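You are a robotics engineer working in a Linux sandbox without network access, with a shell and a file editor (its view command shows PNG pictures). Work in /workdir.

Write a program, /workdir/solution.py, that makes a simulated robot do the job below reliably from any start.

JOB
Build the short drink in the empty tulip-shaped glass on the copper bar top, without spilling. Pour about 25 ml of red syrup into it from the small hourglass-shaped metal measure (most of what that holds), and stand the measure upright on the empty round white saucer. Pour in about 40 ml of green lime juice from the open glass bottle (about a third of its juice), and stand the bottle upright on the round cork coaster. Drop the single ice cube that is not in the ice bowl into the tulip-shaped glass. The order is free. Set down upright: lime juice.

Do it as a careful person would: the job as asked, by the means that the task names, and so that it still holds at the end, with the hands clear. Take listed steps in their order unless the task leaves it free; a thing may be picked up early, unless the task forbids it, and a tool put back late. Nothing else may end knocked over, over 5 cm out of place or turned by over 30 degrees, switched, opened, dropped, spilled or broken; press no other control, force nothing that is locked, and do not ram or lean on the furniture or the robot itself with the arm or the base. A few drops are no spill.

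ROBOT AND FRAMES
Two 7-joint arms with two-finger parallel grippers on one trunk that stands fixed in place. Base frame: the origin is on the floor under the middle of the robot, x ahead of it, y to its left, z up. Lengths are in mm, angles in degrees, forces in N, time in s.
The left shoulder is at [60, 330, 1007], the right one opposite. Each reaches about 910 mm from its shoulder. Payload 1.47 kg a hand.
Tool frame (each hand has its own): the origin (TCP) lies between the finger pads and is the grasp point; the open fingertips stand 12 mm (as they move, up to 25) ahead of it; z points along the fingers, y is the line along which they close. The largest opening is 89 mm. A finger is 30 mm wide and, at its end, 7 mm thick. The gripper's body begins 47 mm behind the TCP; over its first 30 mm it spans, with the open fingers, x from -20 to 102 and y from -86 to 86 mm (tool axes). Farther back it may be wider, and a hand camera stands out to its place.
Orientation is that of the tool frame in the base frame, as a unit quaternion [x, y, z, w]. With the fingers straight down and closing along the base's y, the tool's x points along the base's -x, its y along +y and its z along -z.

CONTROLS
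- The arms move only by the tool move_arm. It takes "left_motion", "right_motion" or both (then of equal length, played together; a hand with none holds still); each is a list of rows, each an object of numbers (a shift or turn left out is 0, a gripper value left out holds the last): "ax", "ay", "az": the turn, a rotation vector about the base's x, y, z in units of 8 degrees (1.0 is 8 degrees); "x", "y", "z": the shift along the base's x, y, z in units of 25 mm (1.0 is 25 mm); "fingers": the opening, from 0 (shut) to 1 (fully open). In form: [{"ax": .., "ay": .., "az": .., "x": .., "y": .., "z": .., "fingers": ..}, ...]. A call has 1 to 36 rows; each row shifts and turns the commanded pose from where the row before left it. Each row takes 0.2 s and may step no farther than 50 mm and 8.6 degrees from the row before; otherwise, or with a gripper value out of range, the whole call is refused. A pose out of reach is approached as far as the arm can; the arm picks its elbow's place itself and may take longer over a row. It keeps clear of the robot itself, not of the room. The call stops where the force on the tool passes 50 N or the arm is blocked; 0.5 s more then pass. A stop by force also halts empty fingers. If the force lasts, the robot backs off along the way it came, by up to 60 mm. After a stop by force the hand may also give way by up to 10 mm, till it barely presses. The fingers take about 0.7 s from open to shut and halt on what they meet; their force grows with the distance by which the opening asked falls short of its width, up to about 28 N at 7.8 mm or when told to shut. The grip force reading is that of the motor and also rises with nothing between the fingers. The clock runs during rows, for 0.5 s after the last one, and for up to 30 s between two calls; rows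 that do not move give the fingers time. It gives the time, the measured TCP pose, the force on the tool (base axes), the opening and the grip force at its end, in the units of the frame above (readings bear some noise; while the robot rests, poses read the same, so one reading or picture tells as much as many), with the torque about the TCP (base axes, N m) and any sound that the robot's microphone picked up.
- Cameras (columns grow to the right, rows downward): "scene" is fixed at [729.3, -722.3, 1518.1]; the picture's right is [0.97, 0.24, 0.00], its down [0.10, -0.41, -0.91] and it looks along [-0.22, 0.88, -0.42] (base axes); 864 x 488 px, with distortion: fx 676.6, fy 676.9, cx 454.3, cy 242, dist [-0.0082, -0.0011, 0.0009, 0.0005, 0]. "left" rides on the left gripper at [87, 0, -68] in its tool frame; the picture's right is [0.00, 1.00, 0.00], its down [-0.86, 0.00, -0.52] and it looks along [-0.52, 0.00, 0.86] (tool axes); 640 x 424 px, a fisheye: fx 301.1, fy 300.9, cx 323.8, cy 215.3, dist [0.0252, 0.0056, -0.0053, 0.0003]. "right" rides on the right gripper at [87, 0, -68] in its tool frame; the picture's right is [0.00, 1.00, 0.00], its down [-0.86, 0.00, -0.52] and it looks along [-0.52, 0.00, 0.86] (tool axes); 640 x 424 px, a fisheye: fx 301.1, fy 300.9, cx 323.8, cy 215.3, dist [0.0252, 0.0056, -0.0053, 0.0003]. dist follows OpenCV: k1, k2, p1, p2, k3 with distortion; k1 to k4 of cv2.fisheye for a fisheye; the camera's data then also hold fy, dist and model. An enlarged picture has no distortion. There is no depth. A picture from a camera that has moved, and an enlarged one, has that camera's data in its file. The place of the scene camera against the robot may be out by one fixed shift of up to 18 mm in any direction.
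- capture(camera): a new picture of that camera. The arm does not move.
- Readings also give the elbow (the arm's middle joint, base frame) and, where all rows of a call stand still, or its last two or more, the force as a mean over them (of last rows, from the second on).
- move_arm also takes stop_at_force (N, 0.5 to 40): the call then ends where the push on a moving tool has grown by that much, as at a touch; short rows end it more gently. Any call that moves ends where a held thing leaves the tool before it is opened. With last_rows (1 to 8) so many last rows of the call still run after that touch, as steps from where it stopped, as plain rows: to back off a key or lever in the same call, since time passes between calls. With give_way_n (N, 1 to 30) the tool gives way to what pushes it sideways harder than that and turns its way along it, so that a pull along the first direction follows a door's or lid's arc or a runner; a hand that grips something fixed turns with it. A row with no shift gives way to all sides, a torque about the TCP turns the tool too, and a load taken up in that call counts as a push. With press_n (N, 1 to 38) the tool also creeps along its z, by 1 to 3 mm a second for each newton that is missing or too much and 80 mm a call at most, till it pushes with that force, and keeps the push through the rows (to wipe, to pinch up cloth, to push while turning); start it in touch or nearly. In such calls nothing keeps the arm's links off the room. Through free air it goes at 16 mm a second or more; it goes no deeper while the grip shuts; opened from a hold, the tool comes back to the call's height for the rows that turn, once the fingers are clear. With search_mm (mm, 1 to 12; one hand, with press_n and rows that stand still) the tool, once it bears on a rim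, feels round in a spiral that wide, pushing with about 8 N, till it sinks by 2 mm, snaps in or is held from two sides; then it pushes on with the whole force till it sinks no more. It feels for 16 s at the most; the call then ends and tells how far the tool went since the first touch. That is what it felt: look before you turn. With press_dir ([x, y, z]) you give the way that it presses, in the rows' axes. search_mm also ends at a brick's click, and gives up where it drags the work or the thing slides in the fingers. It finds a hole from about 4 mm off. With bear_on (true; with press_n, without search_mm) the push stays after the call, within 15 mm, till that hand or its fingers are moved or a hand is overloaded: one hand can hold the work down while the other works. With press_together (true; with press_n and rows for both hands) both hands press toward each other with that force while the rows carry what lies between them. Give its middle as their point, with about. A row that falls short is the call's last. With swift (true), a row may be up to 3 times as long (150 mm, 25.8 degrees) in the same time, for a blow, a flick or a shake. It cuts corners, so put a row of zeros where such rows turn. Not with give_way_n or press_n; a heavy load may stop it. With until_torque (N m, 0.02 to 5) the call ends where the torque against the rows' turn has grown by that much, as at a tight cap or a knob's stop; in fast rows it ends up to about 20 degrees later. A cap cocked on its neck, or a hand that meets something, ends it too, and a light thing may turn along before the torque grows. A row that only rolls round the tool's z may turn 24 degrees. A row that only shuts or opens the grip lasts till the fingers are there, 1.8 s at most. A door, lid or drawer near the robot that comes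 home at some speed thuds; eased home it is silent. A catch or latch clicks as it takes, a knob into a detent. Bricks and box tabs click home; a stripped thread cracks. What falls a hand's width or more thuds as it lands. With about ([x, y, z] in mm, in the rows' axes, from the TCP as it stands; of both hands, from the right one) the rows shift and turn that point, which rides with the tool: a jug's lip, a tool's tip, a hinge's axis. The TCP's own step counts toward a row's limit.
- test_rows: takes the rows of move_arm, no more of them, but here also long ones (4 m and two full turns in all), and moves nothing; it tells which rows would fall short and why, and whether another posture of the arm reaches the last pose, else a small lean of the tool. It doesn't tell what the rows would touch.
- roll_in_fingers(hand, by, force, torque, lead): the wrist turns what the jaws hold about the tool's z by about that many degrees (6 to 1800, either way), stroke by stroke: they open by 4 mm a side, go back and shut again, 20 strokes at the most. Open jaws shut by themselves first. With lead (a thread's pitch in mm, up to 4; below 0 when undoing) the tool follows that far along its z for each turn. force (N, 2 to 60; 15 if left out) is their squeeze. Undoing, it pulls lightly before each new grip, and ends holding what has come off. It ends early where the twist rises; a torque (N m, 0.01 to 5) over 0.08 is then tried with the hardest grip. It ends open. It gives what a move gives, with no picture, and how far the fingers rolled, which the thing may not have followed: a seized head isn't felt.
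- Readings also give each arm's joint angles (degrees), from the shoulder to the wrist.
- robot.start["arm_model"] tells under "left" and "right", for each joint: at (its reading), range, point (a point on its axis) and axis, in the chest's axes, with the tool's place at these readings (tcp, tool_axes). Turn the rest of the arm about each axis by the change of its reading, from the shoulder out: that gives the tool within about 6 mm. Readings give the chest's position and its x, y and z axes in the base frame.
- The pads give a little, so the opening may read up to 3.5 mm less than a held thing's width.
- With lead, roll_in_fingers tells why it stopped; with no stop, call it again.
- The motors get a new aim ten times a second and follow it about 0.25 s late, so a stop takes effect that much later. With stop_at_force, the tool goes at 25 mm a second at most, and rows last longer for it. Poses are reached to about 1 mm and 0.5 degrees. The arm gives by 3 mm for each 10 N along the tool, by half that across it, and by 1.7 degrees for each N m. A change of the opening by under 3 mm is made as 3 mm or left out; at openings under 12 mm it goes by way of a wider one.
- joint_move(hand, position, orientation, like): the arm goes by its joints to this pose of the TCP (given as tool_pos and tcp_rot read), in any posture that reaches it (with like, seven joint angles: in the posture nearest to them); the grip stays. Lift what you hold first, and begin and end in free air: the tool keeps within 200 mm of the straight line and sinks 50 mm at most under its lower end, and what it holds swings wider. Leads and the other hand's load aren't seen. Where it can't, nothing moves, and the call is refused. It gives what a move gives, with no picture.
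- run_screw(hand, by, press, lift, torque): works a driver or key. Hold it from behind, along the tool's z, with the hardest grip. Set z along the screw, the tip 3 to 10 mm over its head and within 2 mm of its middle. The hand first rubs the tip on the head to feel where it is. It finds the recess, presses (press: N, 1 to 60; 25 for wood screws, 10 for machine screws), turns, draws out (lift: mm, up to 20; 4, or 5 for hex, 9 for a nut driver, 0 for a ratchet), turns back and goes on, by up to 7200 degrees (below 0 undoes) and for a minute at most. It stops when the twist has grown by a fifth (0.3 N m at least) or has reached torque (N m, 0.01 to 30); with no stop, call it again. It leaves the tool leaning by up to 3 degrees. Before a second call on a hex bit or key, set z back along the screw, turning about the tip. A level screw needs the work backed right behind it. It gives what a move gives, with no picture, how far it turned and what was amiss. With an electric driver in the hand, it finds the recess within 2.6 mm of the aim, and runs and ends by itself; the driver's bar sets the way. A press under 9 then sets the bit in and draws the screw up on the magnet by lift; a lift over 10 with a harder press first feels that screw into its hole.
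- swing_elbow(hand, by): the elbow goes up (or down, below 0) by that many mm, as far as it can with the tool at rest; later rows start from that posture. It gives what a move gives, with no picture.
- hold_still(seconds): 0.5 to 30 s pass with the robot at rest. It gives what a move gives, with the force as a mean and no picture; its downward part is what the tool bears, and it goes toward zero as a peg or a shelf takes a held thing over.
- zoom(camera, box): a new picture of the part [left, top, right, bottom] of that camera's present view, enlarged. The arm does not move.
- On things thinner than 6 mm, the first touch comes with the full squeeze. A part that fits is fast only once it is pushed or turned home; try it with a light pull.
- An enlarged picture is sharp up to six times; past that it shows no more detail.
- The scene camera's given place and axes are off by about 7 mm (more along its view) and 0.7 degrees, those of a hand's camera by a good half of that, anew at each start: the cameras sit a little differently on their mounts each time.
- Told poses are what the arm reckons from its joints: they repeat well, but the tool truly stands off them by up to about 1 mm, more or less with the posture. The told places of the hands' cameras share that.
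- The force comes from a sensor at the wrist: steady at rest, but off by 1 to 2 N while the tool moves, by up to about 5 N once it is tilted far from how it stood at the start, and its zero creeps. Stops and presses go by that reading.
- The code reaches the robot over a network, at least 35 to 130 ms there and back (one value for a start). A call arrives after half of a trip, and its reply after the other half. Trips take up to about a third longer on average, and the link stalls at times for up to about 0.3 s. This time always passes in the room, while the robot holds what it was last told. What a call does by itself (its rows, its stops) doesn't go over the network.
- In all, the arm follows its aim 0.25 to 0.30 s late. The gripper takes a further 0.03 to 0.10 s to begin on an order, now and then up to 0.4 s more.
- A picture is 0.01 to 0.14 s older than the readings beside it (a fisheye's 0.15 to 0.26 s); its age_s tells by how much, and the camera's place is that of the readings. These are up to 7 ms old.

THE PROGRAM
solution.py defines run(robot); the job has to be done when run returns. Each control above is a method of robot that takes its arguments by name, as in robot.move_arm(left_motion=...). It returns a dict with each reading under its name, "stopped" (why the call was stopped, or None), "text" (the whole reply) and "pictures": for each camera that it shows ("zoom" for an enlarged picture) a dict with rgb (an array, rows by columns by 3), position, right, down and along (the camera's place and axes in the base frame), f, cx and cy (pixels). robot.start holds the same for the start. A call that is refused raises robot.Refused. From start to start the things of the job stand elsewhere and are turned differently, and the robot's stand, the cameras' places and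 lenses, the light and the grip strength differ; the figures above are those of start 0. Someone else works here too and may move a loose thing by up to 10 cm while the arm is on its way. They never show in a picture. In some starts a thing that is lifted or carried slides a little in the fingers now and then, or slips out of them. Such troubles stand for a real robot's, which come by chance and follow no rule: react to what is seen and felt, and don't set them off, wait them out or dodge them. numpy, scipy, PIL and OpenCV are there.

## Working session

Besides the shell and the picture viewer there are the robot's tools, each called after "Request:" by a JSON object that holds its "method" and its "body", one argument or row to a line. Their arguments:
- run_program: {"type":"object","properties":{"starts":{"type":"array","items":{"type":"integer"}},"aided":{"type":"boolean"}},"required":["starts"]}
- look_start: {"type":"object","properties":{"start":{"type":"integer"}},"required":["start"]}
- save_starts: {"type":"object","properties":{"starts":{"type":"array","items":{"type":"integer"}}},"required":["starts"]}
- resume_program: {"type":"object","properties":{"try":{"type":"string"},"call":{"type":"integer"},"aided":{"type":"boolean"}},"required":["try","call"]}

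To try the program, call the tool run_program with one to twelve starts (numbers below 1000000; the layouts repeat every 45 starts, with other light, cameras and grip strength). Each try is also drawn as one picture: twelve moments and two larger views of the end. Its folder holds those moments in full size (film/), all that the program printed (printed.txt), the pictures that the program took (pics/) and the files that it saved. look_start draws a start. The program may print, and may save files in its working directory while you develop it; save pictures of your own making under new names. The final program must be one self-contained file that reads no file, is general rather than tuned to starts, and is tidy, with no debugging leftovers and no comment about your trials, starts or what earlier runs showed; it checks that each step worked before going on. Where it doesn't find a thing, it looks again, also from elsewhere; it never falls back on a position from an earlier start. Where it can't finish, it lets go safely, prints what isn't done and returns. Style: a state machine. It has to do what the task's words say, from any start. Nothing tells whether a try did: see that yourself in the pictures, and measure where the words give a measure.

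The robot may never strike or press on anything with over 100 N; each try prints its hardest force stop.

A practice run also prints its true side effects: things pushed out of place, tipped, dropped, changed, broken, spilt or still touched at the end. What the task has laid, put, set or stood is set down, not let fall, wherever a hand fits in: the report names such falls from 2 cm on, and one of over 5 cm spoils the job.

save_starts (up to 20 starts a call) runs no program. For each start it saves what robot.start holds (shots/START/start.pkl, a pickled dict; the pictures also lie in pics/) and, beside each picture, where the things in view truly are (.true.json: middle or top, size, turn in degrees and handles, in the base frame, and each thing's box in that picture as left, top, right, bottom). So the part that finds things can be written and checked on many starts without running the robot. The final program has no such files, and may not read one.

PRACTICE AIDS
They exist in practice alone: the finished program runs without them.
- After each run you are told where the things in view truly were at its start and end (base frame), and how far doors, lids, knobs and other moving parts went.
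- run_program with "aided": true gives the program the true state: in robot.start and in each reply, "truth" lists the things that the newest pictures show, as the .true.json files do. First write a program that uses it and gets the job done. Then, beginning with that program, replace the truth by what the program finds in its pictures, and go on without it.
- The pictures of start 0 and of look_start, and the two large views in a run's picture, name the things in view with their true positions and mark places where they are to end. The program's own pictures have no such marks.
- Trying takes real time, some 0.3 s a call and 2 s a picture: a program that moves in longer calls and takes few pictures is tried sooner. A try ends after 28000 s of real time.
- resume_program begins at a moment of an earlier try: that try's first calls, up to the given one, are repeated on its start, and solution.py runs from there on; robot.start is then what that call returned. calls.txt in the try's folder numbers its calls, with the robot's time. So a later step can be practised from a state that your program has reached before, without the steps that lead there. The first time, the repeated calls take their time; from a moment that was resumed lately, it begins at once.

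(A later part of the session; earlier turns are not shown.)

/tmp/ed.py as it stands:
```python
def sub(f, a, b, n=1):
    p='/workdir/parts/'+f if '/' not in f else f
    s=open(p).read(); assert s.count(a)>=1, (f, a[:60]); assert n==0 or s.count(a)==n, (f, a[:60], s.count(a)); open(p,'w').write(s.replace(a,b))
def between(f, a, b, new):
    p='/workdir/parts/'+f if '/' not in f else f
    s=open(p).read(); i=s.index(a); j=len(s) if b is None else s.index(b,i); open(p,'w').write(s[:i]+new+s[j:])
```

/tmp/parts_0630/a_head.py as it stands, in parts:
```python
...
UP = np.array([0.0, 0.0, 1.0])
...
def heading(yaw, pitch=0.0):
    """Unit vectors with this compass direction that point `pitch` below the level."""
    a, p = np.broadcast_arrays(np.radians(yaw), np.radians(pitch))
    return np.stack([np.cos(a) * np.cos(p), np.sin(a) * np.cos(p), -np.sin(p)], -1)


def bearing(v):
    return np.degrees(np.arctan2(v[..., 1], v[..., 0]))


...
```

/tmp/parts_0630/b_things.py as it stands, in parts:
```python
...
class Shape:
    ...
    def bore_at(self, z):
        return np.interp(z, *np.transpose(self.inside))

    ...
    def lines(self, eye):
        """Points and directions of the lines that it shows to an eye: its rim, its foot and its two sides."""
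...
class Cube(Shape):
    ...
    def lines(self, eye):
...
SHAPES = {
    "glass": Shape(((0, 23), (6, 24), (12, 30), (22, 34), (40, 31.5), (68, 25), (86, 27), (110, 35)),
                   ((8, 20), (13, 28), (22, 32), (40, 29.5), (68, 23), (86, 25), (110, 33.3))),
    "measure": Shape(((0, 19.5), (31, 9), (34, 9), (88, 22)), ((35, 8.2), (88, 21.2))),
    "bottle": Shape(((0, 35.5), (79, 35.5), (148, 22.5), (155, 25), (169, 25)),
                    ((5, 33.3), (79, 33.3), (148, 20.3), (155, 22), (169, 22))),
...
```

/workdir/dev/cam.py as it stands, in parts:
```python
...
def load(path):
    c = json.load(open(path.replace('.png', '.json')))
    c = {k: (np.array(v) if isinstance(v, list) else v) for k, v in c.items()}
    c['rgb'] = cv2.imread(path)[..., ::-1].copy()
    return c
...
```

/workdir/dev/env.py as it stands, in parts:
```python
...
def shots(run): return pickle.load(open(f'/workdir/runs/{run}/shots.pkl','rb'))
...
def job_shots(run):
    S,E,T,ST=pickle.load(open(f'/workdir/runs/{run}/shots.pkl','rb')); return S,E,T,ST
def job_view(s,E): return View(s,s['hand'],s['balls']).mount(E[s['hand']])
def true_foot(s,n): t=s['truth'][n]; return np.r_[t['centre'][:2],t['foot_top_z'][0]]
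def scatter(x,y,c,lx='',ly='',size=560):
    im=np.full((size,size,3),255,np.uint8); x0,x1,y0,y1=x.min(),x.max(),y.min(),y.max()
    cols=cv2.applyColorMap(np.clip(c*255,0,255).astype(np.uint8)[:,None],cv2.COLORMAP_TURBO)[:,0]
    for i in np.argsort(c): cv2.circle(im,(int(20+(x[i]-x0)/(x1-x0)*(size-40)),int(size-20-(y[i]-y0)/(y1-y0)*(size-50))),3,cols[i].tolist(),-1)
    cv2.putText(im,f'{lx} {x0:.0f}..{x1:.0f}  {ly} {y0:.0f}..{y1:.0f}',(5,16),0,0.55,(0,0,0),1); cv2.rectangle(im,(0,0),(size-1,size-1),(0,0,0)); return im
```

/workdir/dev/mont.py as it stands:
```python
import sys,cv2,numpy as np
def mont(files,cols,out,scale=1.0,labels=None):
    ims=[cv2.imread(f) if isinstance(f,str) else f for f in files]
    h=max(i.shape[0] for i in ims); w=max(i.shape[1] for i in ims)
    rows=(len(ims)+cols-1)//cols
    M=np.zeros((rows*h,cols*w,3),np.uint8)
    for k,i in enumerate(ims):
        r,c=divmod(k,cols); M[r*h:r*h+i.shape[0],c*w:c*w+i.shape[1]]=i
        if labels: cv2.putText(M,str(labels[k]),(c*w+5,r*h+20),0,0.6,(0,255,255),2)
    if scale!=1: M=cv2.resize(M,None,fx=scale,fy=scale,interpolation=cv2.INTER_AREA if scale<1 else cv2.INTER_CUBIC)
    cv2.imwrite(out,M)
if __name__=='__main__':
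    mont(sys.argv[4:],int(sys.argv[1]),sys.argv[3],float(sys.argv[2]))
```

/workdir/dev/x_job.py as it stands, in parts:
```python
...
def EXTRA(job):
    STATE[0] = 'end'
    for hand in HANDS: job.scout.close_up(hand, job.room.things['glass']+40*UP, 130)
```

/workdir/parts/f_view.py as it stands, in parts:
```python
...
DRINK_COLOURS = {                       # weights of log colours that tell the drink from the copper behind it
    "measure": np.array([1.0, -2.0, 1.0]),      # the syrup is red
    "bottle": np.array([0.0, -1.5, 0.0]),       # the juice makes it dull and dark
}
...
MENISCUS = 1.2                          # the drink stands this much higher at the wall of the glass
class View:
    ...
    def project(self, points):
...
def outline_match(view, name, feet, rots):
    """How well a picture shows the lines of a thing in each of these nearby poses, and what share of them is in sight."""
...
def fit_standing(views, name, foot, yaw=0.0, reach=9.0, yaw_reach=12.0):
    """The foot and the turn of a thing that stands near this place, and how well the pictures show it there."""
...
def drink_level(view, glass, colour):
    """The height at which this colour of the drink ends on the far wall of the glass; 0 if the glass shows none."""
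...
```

Request:
{"method": "run_program", "body": {
  "starts": [14,13],
  "aided": true
}}

```text
start 14: the program crashed; ended at 532 s after 289 calls; force stops 0; side effects: none; picture: runs/034_start14/film.png
truly, at the start (base frame, mm): spirit measure middle [646.0, -30.0, 984.0], turned -64.0 degrees; tulip glass middle [524.0, 82.0, 995.0], turned -35.0 degrees; saucer middle [812.0, 188.0, 950.0], turned -7.0 degrees; lime juice bottle middle [423.0, 232.0, 1025.0], turned -121.0 degrees; coaster middle [847.0, 28.0, 943.0], turned -95.0 degrees; ice cube middle [382.0, -120.0, 952.0], turned -73.0 degrees; nozzle cap middle [525.0, -288.0, 1113.0], turned 90.0 degrees; hibiscus syrup bottle middle [525.0, -288.0, 1021.0], turned 90.0 degrees; shaker tin middle [515.0, -420.0, 1027.0], turned 90.0 degrees; cocktail strainer middle [418.0, -271.0, 947.0], turned 90.0 degrees; shaker top middle [450.0, -535.0, 1004.0], turned 90.0 degrees; juice cup middle [472.0, -182.0, 975.0], turned 90.0 degrees; tin lid middle [666.0, -156.0, 1085.0], turned 118.0 degrees; cardamom jar middle [665.0, -375.0, 1000.0], turned 90.0 degrees; mint sprig middle [438.0, 390.0, 1106.0], turned 64.0 degrees; tea tin middle [666.0, -156.0, 1015.0], turned 118.0 degrees
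truly, at the end (base frame, mm): spirit measure middle [812.0, 188.0, 990.0], turned 3.0 degrees; tulip glass middle [524.0, 82.0, 995.0], turned -35.0 degrees; saucer middle [812.0, 188.0, 950.0], turned -7.0 degrees; lime juice bottle middle [849.0, 26.0, 1030.0], turned 171.0 degrees; coaster middle [847.0, 28.0, 943.0], turned -95.0 degrees; ice cube middle [526.0, 83.0, 970.0], turned -39.0 degrees; bottle cap middle [406.0, 516.0, 1106.0], turned 100.0 degrees; nozzle cap middle [489.0, 486.0, 1113.0], turned 90.0 degrees; tea carafe middle [460.0, -660.0, 1065.0], turned 90.0 degrees; tin lid middle [627.0, 485.0, 1085.0], turned 59.0 degrees; steel straw middle [435.0, -780.0, 1043.0], turned 108.0 degrees; steel straw middle [440.0, -788.0, 1043.0], turned -38.0 degrees; steel straw middle [414.0, -810.0, 1044.0], turned -144.0 degrees; mint sprig middle [438.0, 390.0, 1106.0], turned 64.0 degrees; shaker top middle [450.0, -535.0, 1004.0], turned 90.0 degrees; tea syrup bottle middle [489.0, 486.0, 1021.0], turned 90.0 degrees
Setback in state TAKE: the left arm did not get through: stopped in row 9 (left hand): the held thing left the tool; the commanded pose is now the measured one.
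Traceback (most recent call last):
  File "solution.py", line 881, in call
    reply = getattr(self.robot, control)(**arguments)
Refused: the box must be [left, top, right, bottom]

During handling of the above exception, another exception occurred:

Traceback (most recent call last):
  File "solution.py", line 1954, in run
    job.run(); log('END', job.to_pour, job.to_stand); EXTRA(job)
                                                      ~~~~~^^^^^
  File "solution.py", line 1960, in EXTRA
    for hand in HANDS: job.scout.close_up(hand, job.room.things['glass']+40*UP, 130)
                       ~~~~~~~~~~~~~~~~~~^^^^^^^^^^^^^^^^^^^^^^^^^^^^^^^^^^^^^^^^^^^
  File "solution.py", line 1424, in close_up
    return self.view(hand, self.rig.call("zoom", camera=hand, box=box.tolist())["pictures"]["zoom"])
                           ~~~~~~~~~~~~~^^^^^^^^^^^^^^^^^^^^^^^^^^^^^^^^^^^^^^^
  File "solution.py", line 1878, in <lambda>
    new = lambda *a, **k: f(old, *a, **k)
                          ~^^^^^^^^^^^^^^
  File "solution.py", line 1884, in _
    try: r = old(self, control, **k)
             ~~~^^^^^^^^^^^^^^^^^^^^
  File "solution.py", line 883, in call
    raise Trouble(f"{control} was refused: {refusal}")
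<run_path>.Trouble: zoom was refused: the box must be [left, top, right, bottom]

start 13: the program crashed; ended at 520 s after 288 calls; force stops 0; side effects: none; picture: runs/034_start13/film.png
truly, at the start (base frame, mm): spirit measure middle [471.0, 224.0, 984.0], turned 91.0 degrees; tulip glass middle [497.0, 137.0, 995.0], turned -89.0 degrees; saucer middle [904.0, 175.0, 950.0], turned 14.0 degrees; lime juice bottle middle [558.0, 381.0, 1025.0], turned 105.0 degrees; coaster middle [692.0, 178.0, 943.0], turned 172.0 degrees; ice cube middle [593.0, 238.0, 952.0], turned -74.0 degrees; mint sprig middle [438.0, 490.0, 1106.0], turned 64.0 degrees; nozzle cap middle [525.0, -188.0, 1113.0], turned 90.0 degrees; juice cup middle [472.0, -82.0, 975.0], turned 90.0 degrees; hibiscus syrup bottle middle [525.0, -188.0, 1021.0], turned 90.0 degrees; cocktail strainer middle [418.0, -171.0, 947.0], turned 90.0 degrees; long mocktail middle [438.0, 490.0, 1018.0], turned 90.0 degrees; tin lid middle [666.0, -56.0, 1085.0], turned 118.0 degrees; bottle cap middle [406.0, 616.0, 1106.0], turned 100.0 degrees; nozzle cap middle [489.0, 586.0, 1113.0], turned 90.0 degrees; tea tin middle [666.0, -56.0, 1015.0], turned 118.0 degrees
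truly, at the end (base frame, mm): spirit measure middle [903.0, 178.0, 990.0], turned 133.0 degrees; tulip glass middle [497.0, 137.0, 995.0], turned -89.0 degrees; saucer middle [904.0, 175.0, 950.0], turned 14.0 degrees; lime juice bottle middle [694.0, 180.0, 1030.0], turned 102.0 degrees; coaster middle [692.0, 178.0, 943.0], turned 172.0 degrees; nozzle cap middle [489.0, 586.0, 1113.0], turned 90.0 degrees; bottle cap middle [406.0, 616.0, 1106.0], turned 100.0 degrees; tin lid middle [627.0, 585.0, 1085.0], turned 59.0 degrees; mint sprig middle [438.0, 490.0, 1106.0], turned 64.0 degrees; steel straw middle [440.0, -688.0, 1043.0], turned -38.0 degrees; steel straw middle [435.0, -680.0, 1043.0], turned 108.0 degrees; steel straw middle [415.0, -710.0, 1044.0], turned -144.0 degrees; tea carafe middle [460.0, -560.0, 1065.0], turned 90.0 degrees; tea syrup bottle middle [489.0, 586.0, 1021.0], turned 90.0 degrees; glass bottle middle [406.0, 616.0, 1025.0], turned 100.0 degrees; straw pot middle [425.0, -695.0, 1002.0], turned 90.0 degrees
Setback in state DROP: the cube does not show in the glass.
Traceback (most recent call last):
  File "solution.py", line 881, in call
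    reply = getattr(self.robot, control)(**arguments)
Refused: the box must be [left, top, right, bottom]

During handling of the above exception, another exception occurred:

Traceback (most recent call last):
  File "solution.py", line 1954, in run
    job.run(); log('END', job.to_pour, job.to_stand); EXTRA(job)
                                                      ~~~~~^^^^^
  File "solution.py", line 1960, in EXTRA
    for hand in HANDS: job.scout.close_up(hand, job.room.things['glass']+40*UP, 130)
                       ~~~~~~~~~~~~~~~~~~^^^^^^^^^^^^^^^^^^^^^^^^^^^^^^^^^^^^^^^^^^^
  File "solution.py", line 1424, in close_up
    return self.view(hand, self.rig.call("zoom", camera=hand, box=box.tolist())["pictures"]["zoom"])
                           ~~~~~~~~~~~~~^^^^^^^^^^^^^^^^^^^^^^^^^^^^^^^^^^^^^^^
  File "solution.py", line 1878, in <lambda>
    new = lambda *a, **k: f(old, *a, **k)
                          ~^^^^^^^^^^^^^^
  File "solution.py", line 1884, in _
    try: r = old(self, control, **k)
             ~~~^^^^^^^^^^^^^^^^^^^^
  File "solution.py", line 883, in call
    raise Trouble(f"{control} was refused: {refusal}")
<run_path>.Trouble: zoom was refused: the box must be [left, top, right, bottom]
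```

```bash
cd /workdir; for s in 14 13; do grep -v "^ *File\|\^\^\|^Trace\|^  *[a-z]" runs/034_start$s/log.txt | cut -c1-170; echo; done
```

```text
   2 #0 t0.0 SURVEY
  26 #23 t28.9    refused joint_move was refused: it found no way there; nothing moved
  26 #23 t28.9    step left to [105.4  12.4 -84.9  85.4  51.6  29.  -34.4] got [  66.   -11.9  -22.    83.6  150.7  -70.  -144.7] off inf
  28 #24 t33.0    step left to [ 87.1  11.  -49.8  73.1  84.7 -11.9 -54.9] got [ 51.7   9.2  -6.2  66.9  94.5 -17.8 -74.1] off 46
  99 #78 t96.4    find coaster [846.4  27.5 940. ] err [-0.6 -0.5]
 100 #78 t96.4    find saucer [811.  187.7 940. ] err [-1.  -0.3]
 102 #78 t96.4    find glass [522.4  80.7 940. ] err [-1.6 -1.3]
 103 #78 t96.4    find measure [644.1 -30.7 940. ] err [-1.9 -0.7]
 104 #78 t96.4    find bottle [422.3 231.1 940. ] err [-0.7 -0.9]
 106 #78 t96.4    find cube [ 380.8 -119.8  940. ] err [-1.2  0.2]
 132 #78 t96.4 PLAN
 149 #78 t96.4    plan mLP>S w43 p41 c4.3 | bLP>S w71 p22 c5.5 | cL>S w26 p51 c3.6
 149 #78 t96.4 TAKE
 163 #82 t133.3    confirm measure match 0.34 off [0.2 0.4] err [-1.7 -0.3]
 173 #85 t142.2     move_arm ['stopped in row 9 (left hand): the held thing left the tool; the commanded pose is now the measured one']
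 173 #85 t142.2   TROUBLE the left arm did not get through: stopped in row 9 (left hand): the held thing left the tool; the commanded pose is now the measured one
 173 #85 t142.2 RECOVER measure left width 0.0
 182 #90 t153.0 SURVEY
 265 #157 t232.9    find coaster [846.5  26.9 940. ] err [-0.5 -1.1]
 266 #157 t232.9    find saucer [811.3 186.9 940. ] err [-0.7 -1.1]
 268 #157 t232.9    find glass [522.7  80.1 940. ] err [-1.3 -1.9]
 269 #157 t232.9    find measure [644.9 -28.8 940. ] err [-1.1 -1.8]
 270 #157 t232.9    find bottle [421.7 230.2 940. ] err [-1.3 -1.8]
 272 #157 t232.9    find cube [ 380.3 -120.7  940. ] err [-1.7 -0.7]
 304 #157 t232.9 PLAN
 326 #157 t232.9    plan mLP>S w43 p44 c4.2 | bLP>S w71 p16 c5.4 | cL>S w26 p48 c3.7
 326 #157 t232.9 TAKE
 346 #164 t272.3    confirm measure match 0.39 off [-1.3  1. ] err [-2.4 -0.8]
 355 #167 t281.1 BRING measure left width 43.7
 378 #170 t297.2 POUR measure left width 43.7
 384 #173 t302.5    watch right away 531 elev 48 from -103 hidden 0.00
 385 #174 t302.5    confirm glass match 0.31 off [ 1.1 -0.1] err [-0.2 -2. ]
 387 #175 t302.5    held measure match 0.36 swing 0.4 foot [-4.7  0.   1.6] | true tilt 0 middle [-1.3  0.5 -0.1]
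 388 #176 t302.5    level 0.0 = 0.0 ml, tilt 0.3
 404 #181 t311.8    level 19.3 = 26.3 ml, tilt 0.2
 408 #184 t316.9 DELIVER measure left width 43.7
 424 #187 t333.1 STAND measure left width 43.2
 427 #189 t336.3    watch right away 585 elev 44 from -135 hidden 0.12
 428 #190 t336.3    confirm saucer match 0.50 off [-5.5 -0.9] err [-6.2 -2. ]
 435 #193 t345.4    lowered [0.3 1.1 1. ]
 439 #196 t349.5    confirm measure match 0.30 off [-1.4 -1. ] err [-2.1 -2. ]
 445 #201 t359.3 TAKE
 452 #208 t370.2    confirm bottle match 0.35 off [ 0.4 -1.3] err [-1.  -3.1]
 456 #211 t377.4 BRING bottle left width 68.9
 464 #213 t386.2 POUR bottle left width 68.9
 469 #216 t391.6    watch right away 610 elev 46 from -111 hidden 0.00
 471 #217 t391.6    confirm glass match 0.33 off [-0.4  1.9] err [-1.7 -0. ]
 472 #218 t391.6    held bottle match 0.39 swing -0.2 foot [0.5 0.  4.2] | true tilt 0 middle [0.7 0.3 2.2]
 473 #219 t391.6    level 16.8 = 19.1 ml, tilt 0.1
 497 #224 t405.0    level 16.8 = 19.1 ml, tilt 79.2
 521 #228 t412.8    level 19.2 = 26.0 ml, tilt 79.2
 547 #232 t420.8    level 26.9 = 50.0 ml, tilt 79.6
 574 #236 t428.8    level 27.6 = 52.2 ml, tilt 79.4
 604 #240 t436.9    level 29.0 = 56.5 ml, tilt 78.8
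 621 #244 t446.5 DELIVER bottle left width 68.9
 634 #247 t458.4 STAND bottle left width 68.9
 642 #249 t462.3    watch right away 588 elev 45 from -137 hidden 0.50
 644 #250 t462.3    confirm coaster match 0.49 off [-0.9 -1.2] err [-1.4 -2.4]
 655 #253 t470.4    lowered [ 0.1  0.3 -0.1]
 659 #256 t475.0    confirm bottle match 0.35 off [-4.1 -1.5] err [-6.7 -0.7]
 665 #260 t482.7 TAKE
 670 #264 t489.5    confirm cube match 0.60 off [ 0.1 -1.4] err [-1.6 -2.1]
 677 #268 t498.1 DELIVER cube left width 26.0
 686 #270 t506.1 DROP cube left width 26.0
 690 #273 t511.3    watch right away 579 elev 46 from -104 hidden 0.00
 691 #274 t511.3    confirm glass match 0.25 off [1.4 0.5] err [ 0.1 -1.4]
 699 #280 t518.8    cube share 0.49
 708 #286 t531.3 END [] set()
 709 #287 t531.3    refused zoom was refused: the box must be [left, top, right, bottom]
<run_path>.Trouble: zoom was refused: the box must be [left, top, right, bottom]


   2 #0 t0.0 SURVEY
 105 #78 t102.3    find coaster [691.5 177.  940. ] err [-0.5 -1. ]
 106 #78 t102.3    find saucer [902.7 174.2 940. ] err [-1.3 -0.8]
 107 #78 t102.3    find glass [495.9 135.5 940. ] err [-1.1 -1.5]
 108 #78 t102.3    find measure [469.8 222.1 940. ] err [-1.2 -1.9]
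 109 #78 t102.3    find bottle [557.5 378.9 940. ] err [-0.5 -2.1]
 111 #78 t102.3    find cube [592.4 236.3 940. ] err [-0.6 -1.7]
 136 #78 t102.3 PLAN
 149 #78 t102.3    plan mLP>S w43 p36 c5.6 | bRP>S w71 p20 c6.2 | cL>S w26 p83 c3.7
 149 #78 t102.3 TAKE
 167 #84 t143.6    confirm measure match 0.36 off [-1.3  1.5] err [-2.4 -0.5]
 173 #87 t151.3 BRING measure left width 42.7
 190 #90 t161.9 POUR measure left width 42.7
 196 #92 t166.5    watch right away 564 elev 51 from -92 hidden 0.00
 197 #93 t166.5    confirm glass match 0.34 off [ 0.2 -0.4] err [-0.9 -1.9]
 199 #94 t166.5    held measure match 0.33 swing 1.2 foot [-0.7 -0.   0.8] | true tilt 1 middle [ 0.1 -1.8 -1.1]
 200 #95 t166.5    level 0.0 = 0.0 ml, tilt 0.3
 218 #100 t177.2    level 18.0 = 22.5 ml, tilt 0.2
 222 #102 t181.4 DELIVER measure left width 42.7
 238 #105 t200.4 STAND measure left width 41.5
 241 #107 t204.5    watch right away 633 elev 40 from -159 hidden 0.00
 242 #108 t204.5    confirm saucer match 0.51 off [-0.9 -3.9] err [-2.2 -4.6]
 250 #111 t213.6    lowered [0.  0.6 0.5]
 254 #114 t218.0    confirm measure match 0.32 off [-0.7  2.3] err [-1.  -1.5]
 259 #118 t225.5 TAKE
 261 #119 t226.6    refused joint_move was refused: it found no way there; nothing moved
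 261 #119 t226.6    step right to [ 43.6  24.3 -21.4  68.   45.1  15.7 -38.1] got [ -8.9 -14.4 -24.2  91.   -1.9  47.1  -5.1] off inf
 267 #124 t234.2    confirm bottle match 0.35 off [-2.7 -1.1] err [-3.1 -3.3]
 273 #128 t242.2 BRING bottle right width 69.6
 284 #131 t251.8 POUR bottle right width 69.6
 291 #136 t259.8    step left to [-80.6  59.7 123.2  63.1 -15.8 108.  -42.1] got [-88.4  46.9 107.7  63.3   2.6 106.4 -54. ] off 73
 296 #138 t264.0    step left to [-88.6  82.7 144.9  57.1 -24.3 122.9 -49.4] got [-106.6   47.1   84.9   57.5   27.1  123.5  -86. ] off 196
 296 #138 t264.0    watch left away 669 elev 39 from 107 hidden 0.00
 297 #139 t264.0    confirm glass match 0.32 off [-2.8  2. ] err [-3.9  0.5]
 299 #140 t264.0    held bottle match 0.26 swing -0.4 foot [ 2.7 -0.   2.9] | true tilt 1 middle [1.7 0.6 3.5]
 300 #141 t264.0    level 20.4 = 29.6 ml, tilt 0.3
 323 #146 t277.7    level 20.3 = 29.3 ml, tilt 79.0
 347 #150 t285.5    level 22.2 = 35.3 ml, tilt 79.4
 376 #154 t293.5    level 27.9 = 53.1 ml, tilt 78.9
 403 #158 t301.7    level 32.6 = 67.2 ml, tilt 79.3
 417 #162 t311.1 DELIVER bottle right width 69.6
 426 #165 t321.6 STAND bottle right width 69.6
 430 #167 t326.3    watch left away 643 elev 44 from 136 hidden 0.38
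 431 #168 t326.3    confirm coaster match 0.36 off [-2.2 -2.1] err [-2.7 -3.1]
 441 #172 t336.0    lowered [ 0.1 -0.   0.1]
 447 #175 t340.1    confirm bottle match 0.34 off [0.9 1.1] err [-1.6 -1.9]
 452 #179 t347.4 TAKE
 460 #187 t357.7    confirm cube match 0.63 off [-0.7  2.7] err [-1.3  1. ]
 467 #191 t366.9 DELIVER cube left width 25.9
 474 #194 t374.9 DROP cube left width 25.9
 479 #197 t379.8    step right to [ 52.3 -38.6 -66.8 103.7  35.4  80.3 -78.7] got [ 45.7 -29.3 -67.7 102.7  44.4  86.3 -85. ] off 51
 479 #197 t379.8    watch right away 699 elev 33 from -92 hidden 0.00
 480 #198 t379.8    confirm glass match 0.41 off [0.8 1.2] err [-0.3 -0.3]
 488 #204 t386.7    cube share 0.01
 488 #204 t386.7   TROUBLE the cube does not show in the glass
 488 #204 t386.7 RECOVER cube left width 34.1
 496 #212 t400.3 SURVEY
 519 #232 t423.5    refused joint_move was refused: it found no way there; nothing moved
 519 #232 t423.5    step left to [107.2  11.9 -86.1  85.8  51.4  28.9 -34.9] got [  71.3  -14.2  -25.    85.1  148.9  -71.  -145.3] off inf
 521 #233 t428.9    step left to [ 92.2  15.3 -65.4  84.1   5.1  25.3 -25.5] got [ 72.8   9.6 -41.1  84.  -11.9  25.8 -15.2] off 36
 586 #284 t489.4    find coaster [691.7 177.  940. ] err [-0.3 -1. ]
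 587 #284 t489.4    find saucer [902.9 174.1 940. ] err [-1.1 -0.9]
 589 #284 t489.4    find glass [495.7 135.1 940. ] err [-1.3 -1.9]
 590 #284 t489.4    find measure [902.4 176.4 946. ] err [-0.6 -1.6]
 591 #284 t489.4    find bottle [692.6 177.9 946. ] err [-1.4 -2.1]
 591 #284 t489.4    cube share 0.49
 591 #284 t489.4    cube share 0.50
 591 #284 t489.4    cube share 0.62
 591 #284 t489.4    cube share 0.59
 591 #284 t489.4    cube share 0.23
 591 #284 t489.4    cube share 0.69
 591 #284 t489.4    cube share 0.48
 591 #284 t489.4    cube share 0.44
 591 #284 t489.4    cube share 0.38
 591 #284 t489.4    cube share 0.43
 591 #284 t489.4    cube share 0.48
 591 #284 t489.4    cube share 0.44
 617 #284 t489.4 END [] set()
 630 #285 t489.4    refused zoom was refused: the box must be [left, top, right, bottom]
<run_path>.Trouble: zoom was refused: the box must be [left, top, right, bottom]
```

View /workdir/runs/034_start13/film.png

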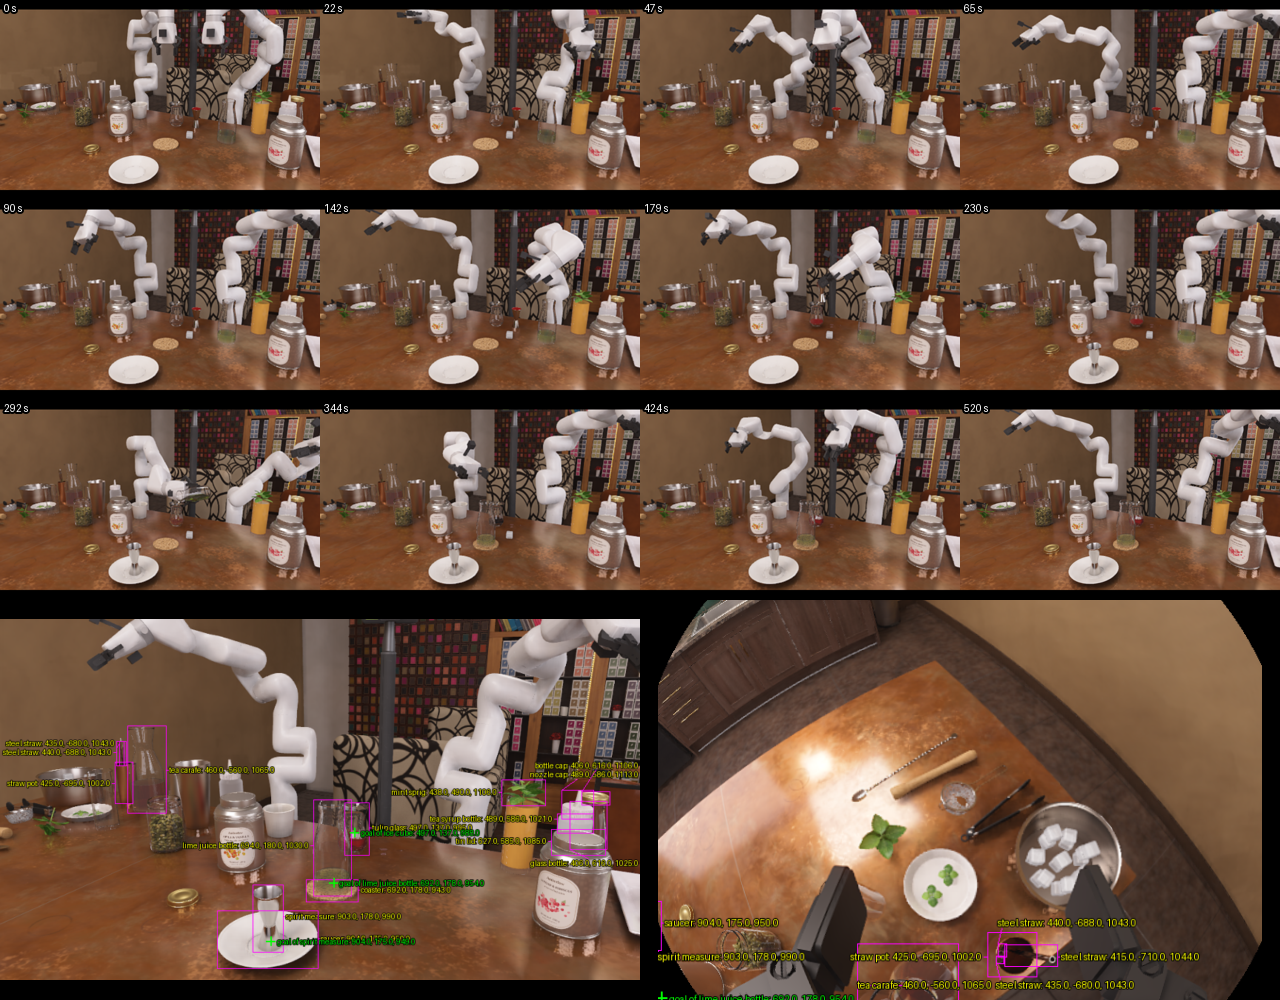

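```bash
cd /workdir; export OMP_NUM_THREADS=1 OPENBLAS_NUM_THREADS=1; python3 - <<'E'
exec(open('/tmp/ed.py').read())
between('dev/x_job.py','def EXTRA',None,'def EXTRA(job): pass\n')
E
cat > /tmp/lv.py <<'E'
exec(open('/workdir/dev/env.py').read())
ims=[];labs=[]
for a in sys.argv[1:]:
    run,calls=a.split(':'); S,E,T,ST=job_shots(run); calls=list(map(int,calls.split(',')))
    last=None
    for s in S:
        if s['call'] not in calls: continue
        v=job_view(s,E); tf=true_foot(s,'glass')
        if last is None or np.linalg.norm(last-v.position)>1: g=fit_standing([v],'glass',tf,reach=18.)[0]; last=v.position
        z=drink_level(v,g,DRINK_COLOURS['bottle']); z2=drink_level(v,g,DRINK_COLOURS['measure'])
        c=v.project(g+52*UP); r=np.linalg.norm(v.project(g+115*UP)-c)*1.55; k=600/(2*r)
        im=cv2.warpAffine(s['rgb'][...,::-1],np.array([[k,0,300-k*c[0]],[0,k,300-k*c[1]]]),(600,600),flags=cv2.INTER_CUBIC)
        def dots(P,col):
            for p in (v.project(P)-c)*k+300: cv2.circle(im,(int(p[0]*8),int(p[1]*8)),8,col,-1,cv2.LINE_AA,3)
        dots(g+SHAPES['glass'].lines(v.position-g)[0][::2],(0,255,0))
        dots(g+(z+MENISCUS)*UP+SHAPES['glass'].bore_at(max(z,17))*heading(np.arange(0,360,12.)),(255,255,0))
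        ims.append(im); labs.append('%s %d g%.1f r%.1f'%(run[-7:],s['call'],z,z2))
mont(ims,3,'view/a.png',labels=labs)
E
python3 /tmp/lv.py 034_start14:181,219,240 034_start13:100,141,158
```

```text
(no output)
```

View /workdir/view/a.png

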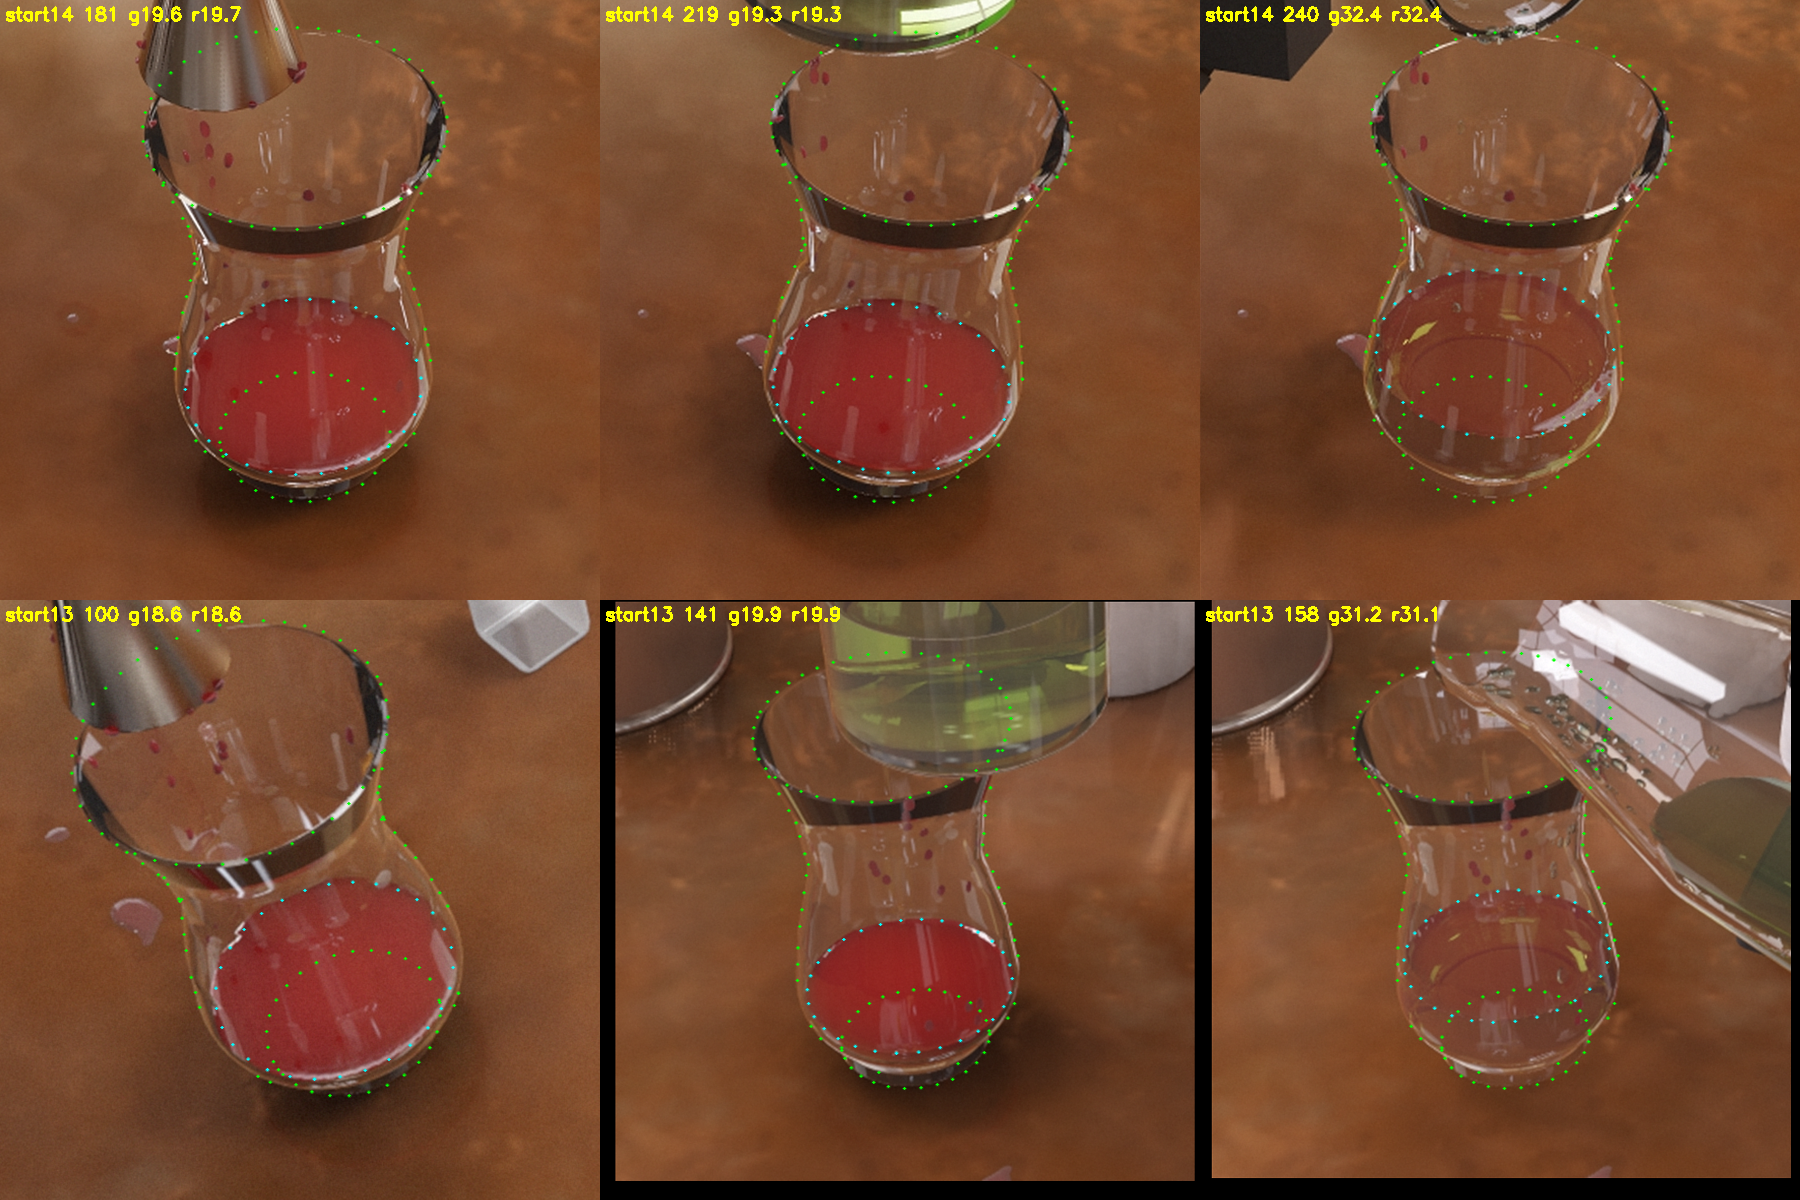

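```bash
cd /workdir; export OMP_NUM_THREADS=1 OPENBLAS_NUM_THREADS=1; cat > /tmp/lv2.py <<'E'
exec(open('/workdir/dev/env.py').read())
for run in sys.argv[1:]:
    S,E,T,ST=job_shots(run)
    for s in S:
        if s['state'] not in('pour','drop') or s['rgb'].shape[0]!=s['rgb'].shape[1] and abs(s['rgb'].shape[0]-s['rgb'].shape[1])>40: continue
        v=job_view(s,E); tf=true_foot(s,'glass')
        if np.linalg.norm(v.project(tf+55*UP)-np.array(s['rgb'].shape[:2])/2)>60: continue
        g,_,m=fit_standing([v],'glass',tf,reach=18.); d=heading(bearing(tf-v.position))
        ms=outline_match(v,'glass',g+np.arange(-5,5.1,1)[:,None]*d,np.tile(np.eye(3),(11,1,1)))[0]
        print(run,s['call'],s['rgb'].shape[:2],'along %.1f side %.1f'%((g-tf)@d,(g-tf)@np.cross(UP,d)),(ms*100).astype(int),'z %.1f'%drink_level(v,g,DRINK_COLOURS['bottle']))
E
python3 /tmp/lv2.py 034_start14 034_start13
```

```text
034_start14 174 (640, 640) along -1.7 side -0.1 [13 16 21 26 29 30 29 27 24 23 23] z 0.0
034_start14 176 (640, 640) along -2.5 side -0.9 [14 17 22 27 30 31 30 28 26 24 23] z 0.0
034_start14 181 (640, 640) along -2.5 side -0.8 [12 15 20 26 29 30 29 26 23 20 18] z 19.6
034_start14 217 (640, 640) along -1.2 side 1.3 [17 19 23 28 32 34 33 30 26 23 21] z 19.6
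034_start14 219 (640, 640) along -2.6 side -1.3 [17 18 22 27 31 33 33 30 26 23 20] z 19.3
034_start14 224 (640, 640) along -2.5 side -1.3 [17 19 23 28 32 35 35 31 27 23 20] z 19.2
034_start14 228 (640, 640) along -2.6 side -1.5 [16 18 21 26 30 33 32 29 24 21 19] z 21.9
034_start14 232 (640, 640) along -2.6 side -1.4 [15 17 21 25 30 33 32 29 25 22 19] z 27.5
034_start14 236 (640, 640) along -2.6 side -1.3 [15 17 20 25 30 32 32 29 25 21 18] z 30.1
034_start14 240 (640, 640) along -2.6 side -1.4 [15 17 20 25 30 32 32 29 24 21 18] z 32.3
034_start14 274 (640, 640) along -0.7 side -0.1 [11 13 18 22 24 25 24 22 20 18 17] z 29.9
034_start14 276 (640, 640) along -1.1 side -1.2 [10 12 15 20 22 24 23 21 21 21 20] z 29.9
034_start14 280 (640, 640) along -2.0 side -0.9 [15 19 24 29 32 34 32 29 24 20 18] z 31.9
034_start13 93 (640, 640) along -1.8 side 0.9 [18 22 27 31 34 34 33 30 28 25 24] z 37.4
034_start13 95 (640, 640) along -2.5 side 0.9 [17 21 25 30 33 34 33 31 28 26 24] z 37.8
034_start13 100 (640, 640) along -2.9 side 0.6 [17 21 26 31 34 34 33 29 25 21 20] z 18.6
034_start13 139 (640, 640) along -1.8 side -3.9 [18 20 24 27 30 32 31 28 24 20 20] z 20.1
034_start13 141 (640, 640) along -0.4 side -2.2 [20 24 28 31 33 32 29 25 21 20 20] z 19.9
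034_start13 146 (640, 640) along 0.1 side -2.1 [19 23 26 30 33 34 32 28 24 21 20] z 19.5
034_start13 150 (640, 640) along -0.0 side -2.0 [19 22 26 30 33 35 33 28 24 21 20] z 20.8
034_start13 154 (640, 640) along 0.0 side -2.0 [18 22 26 29 32 33 32 28 24 21 21] z 26.8
034_start13 158 (640, 640) along 0.0 side -2.0 [18 22 26 30 33 34 32 28 24 21 20] z 30.8
034_start13 198 (640, 640) along -0.6 side 0.2 [24 27 32 36 39 41 40 36 32 27 24] z 31.2
034_start13 200 (640, 640) along -1.8 side -0.1 [23 26 30 34 37 39 38 36 32 28 25] z 31.0
034_start13 204 (640, 640) along -1.5 side -0.0 [20 25 31 37 41 43 42 39 34 29 26] z 36.3
```

```bash
cd /workdir; export OMP_NUM_THREADS=1 OPENBLAS_NUM_THREADS=1; python3 /tmp/lv.py 034_start14:236,276,280 034_start13:154,200,204
```

```text
(no output)
```

View /workdir/view/a.png

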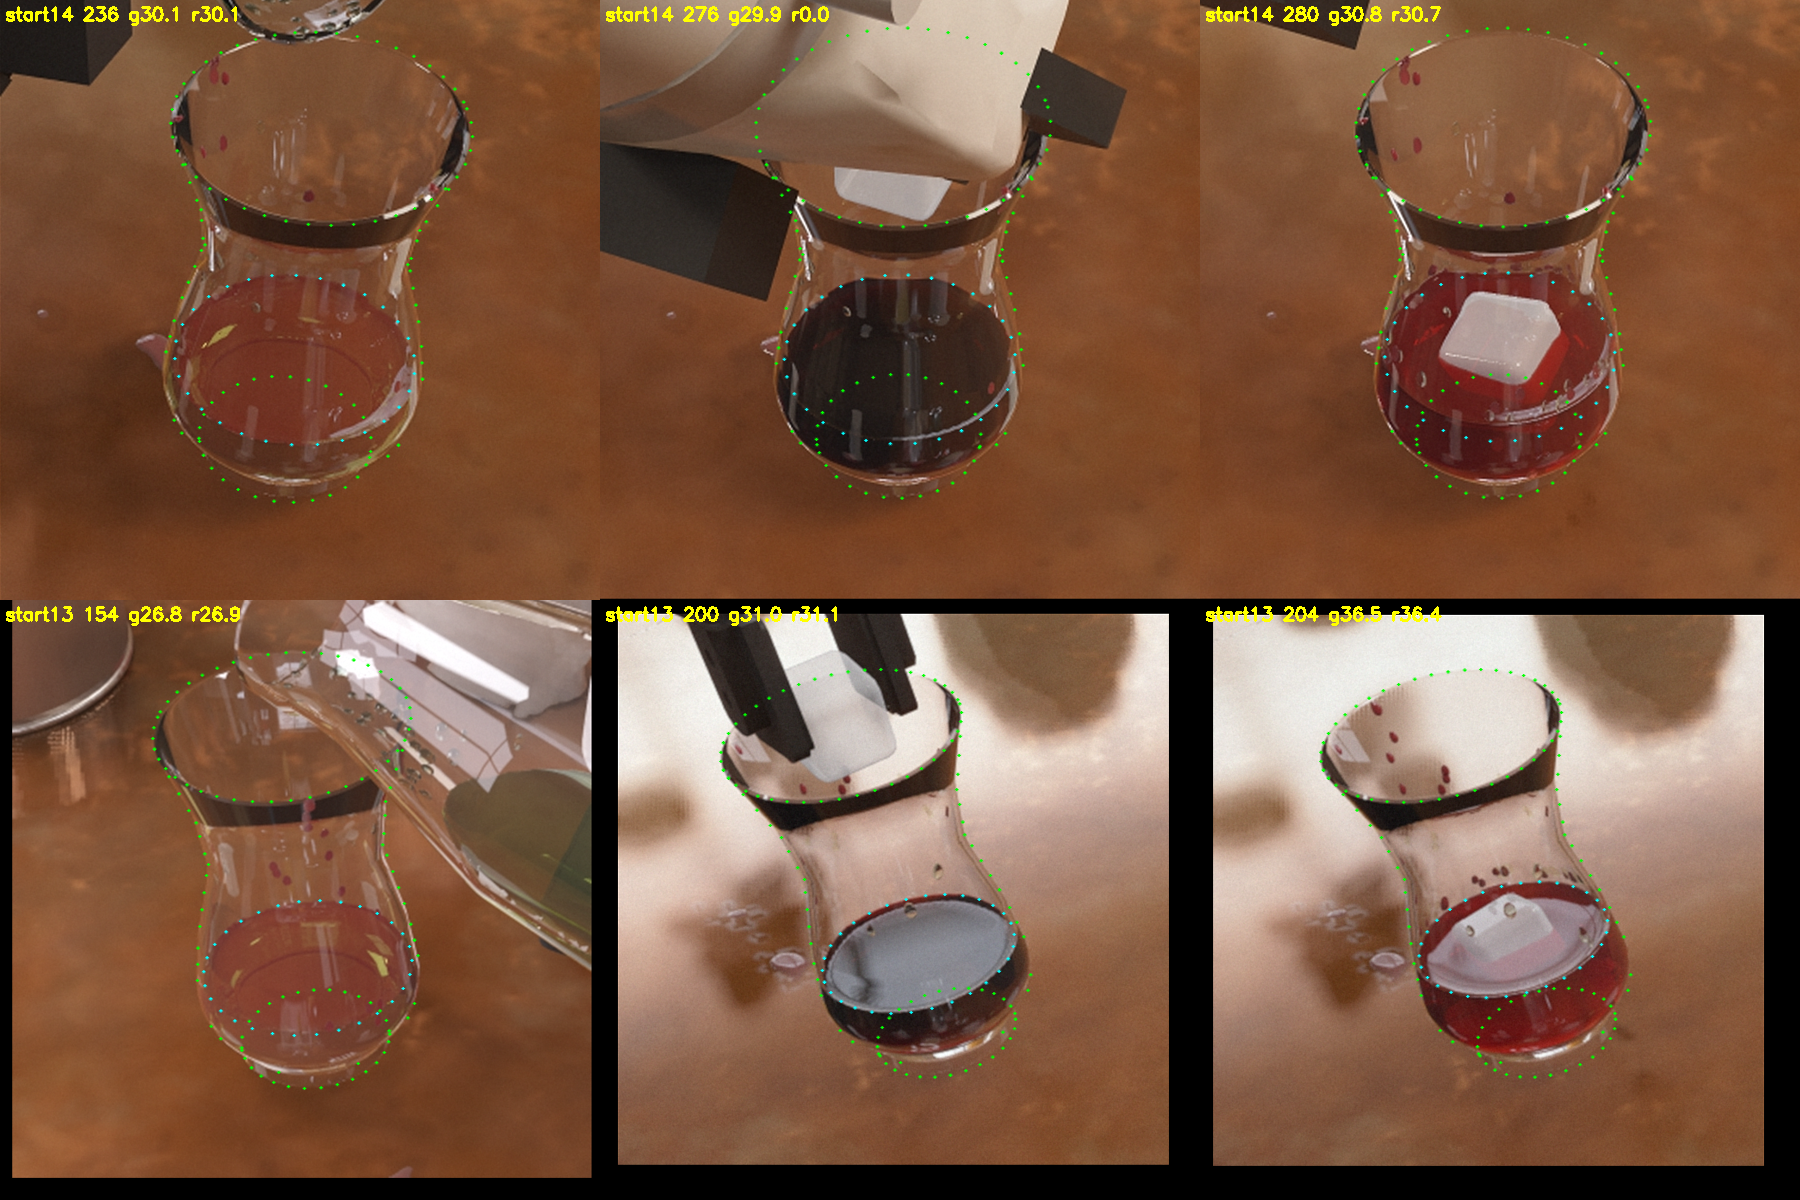

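```bash
cd /workdir; export OMP_NUM_THREADS=1 OPENBLAS_NUM_THREADS=1; cat > /tmp/js.py <<'E'
exec(open('/workdir/dev/env.py').read())
R=[]
for f in sorted(glob.glob('runs/03[2-9]*/shots.pkl')+glob.glob('runs/0[4-9]*/shots.pkl')):
    try: R+=pickle.load(open(f,'rb'))[3]
    except Exception as e: pass
q=np.degrees([r[2] for r in R]); off=np.array([r[4] for r in R]); print(len(R))
fw=q[:,1]*np.cos(np.radians(q[:,0])); sd=q[:,1]*np.sin(np.radians(q[:,0]))
c=np.minimum(off,60)/60
cv2.imwrite('view/a.png',np.hstack([scatter(sd,fw,c,'side','forward',640),scatter(q[:,5],q[:,3],np.where(np.isinf(off),1,c*0.6),'q6','q4',640)]))
E
python3 /tmp/js.py
```

```text
445
```

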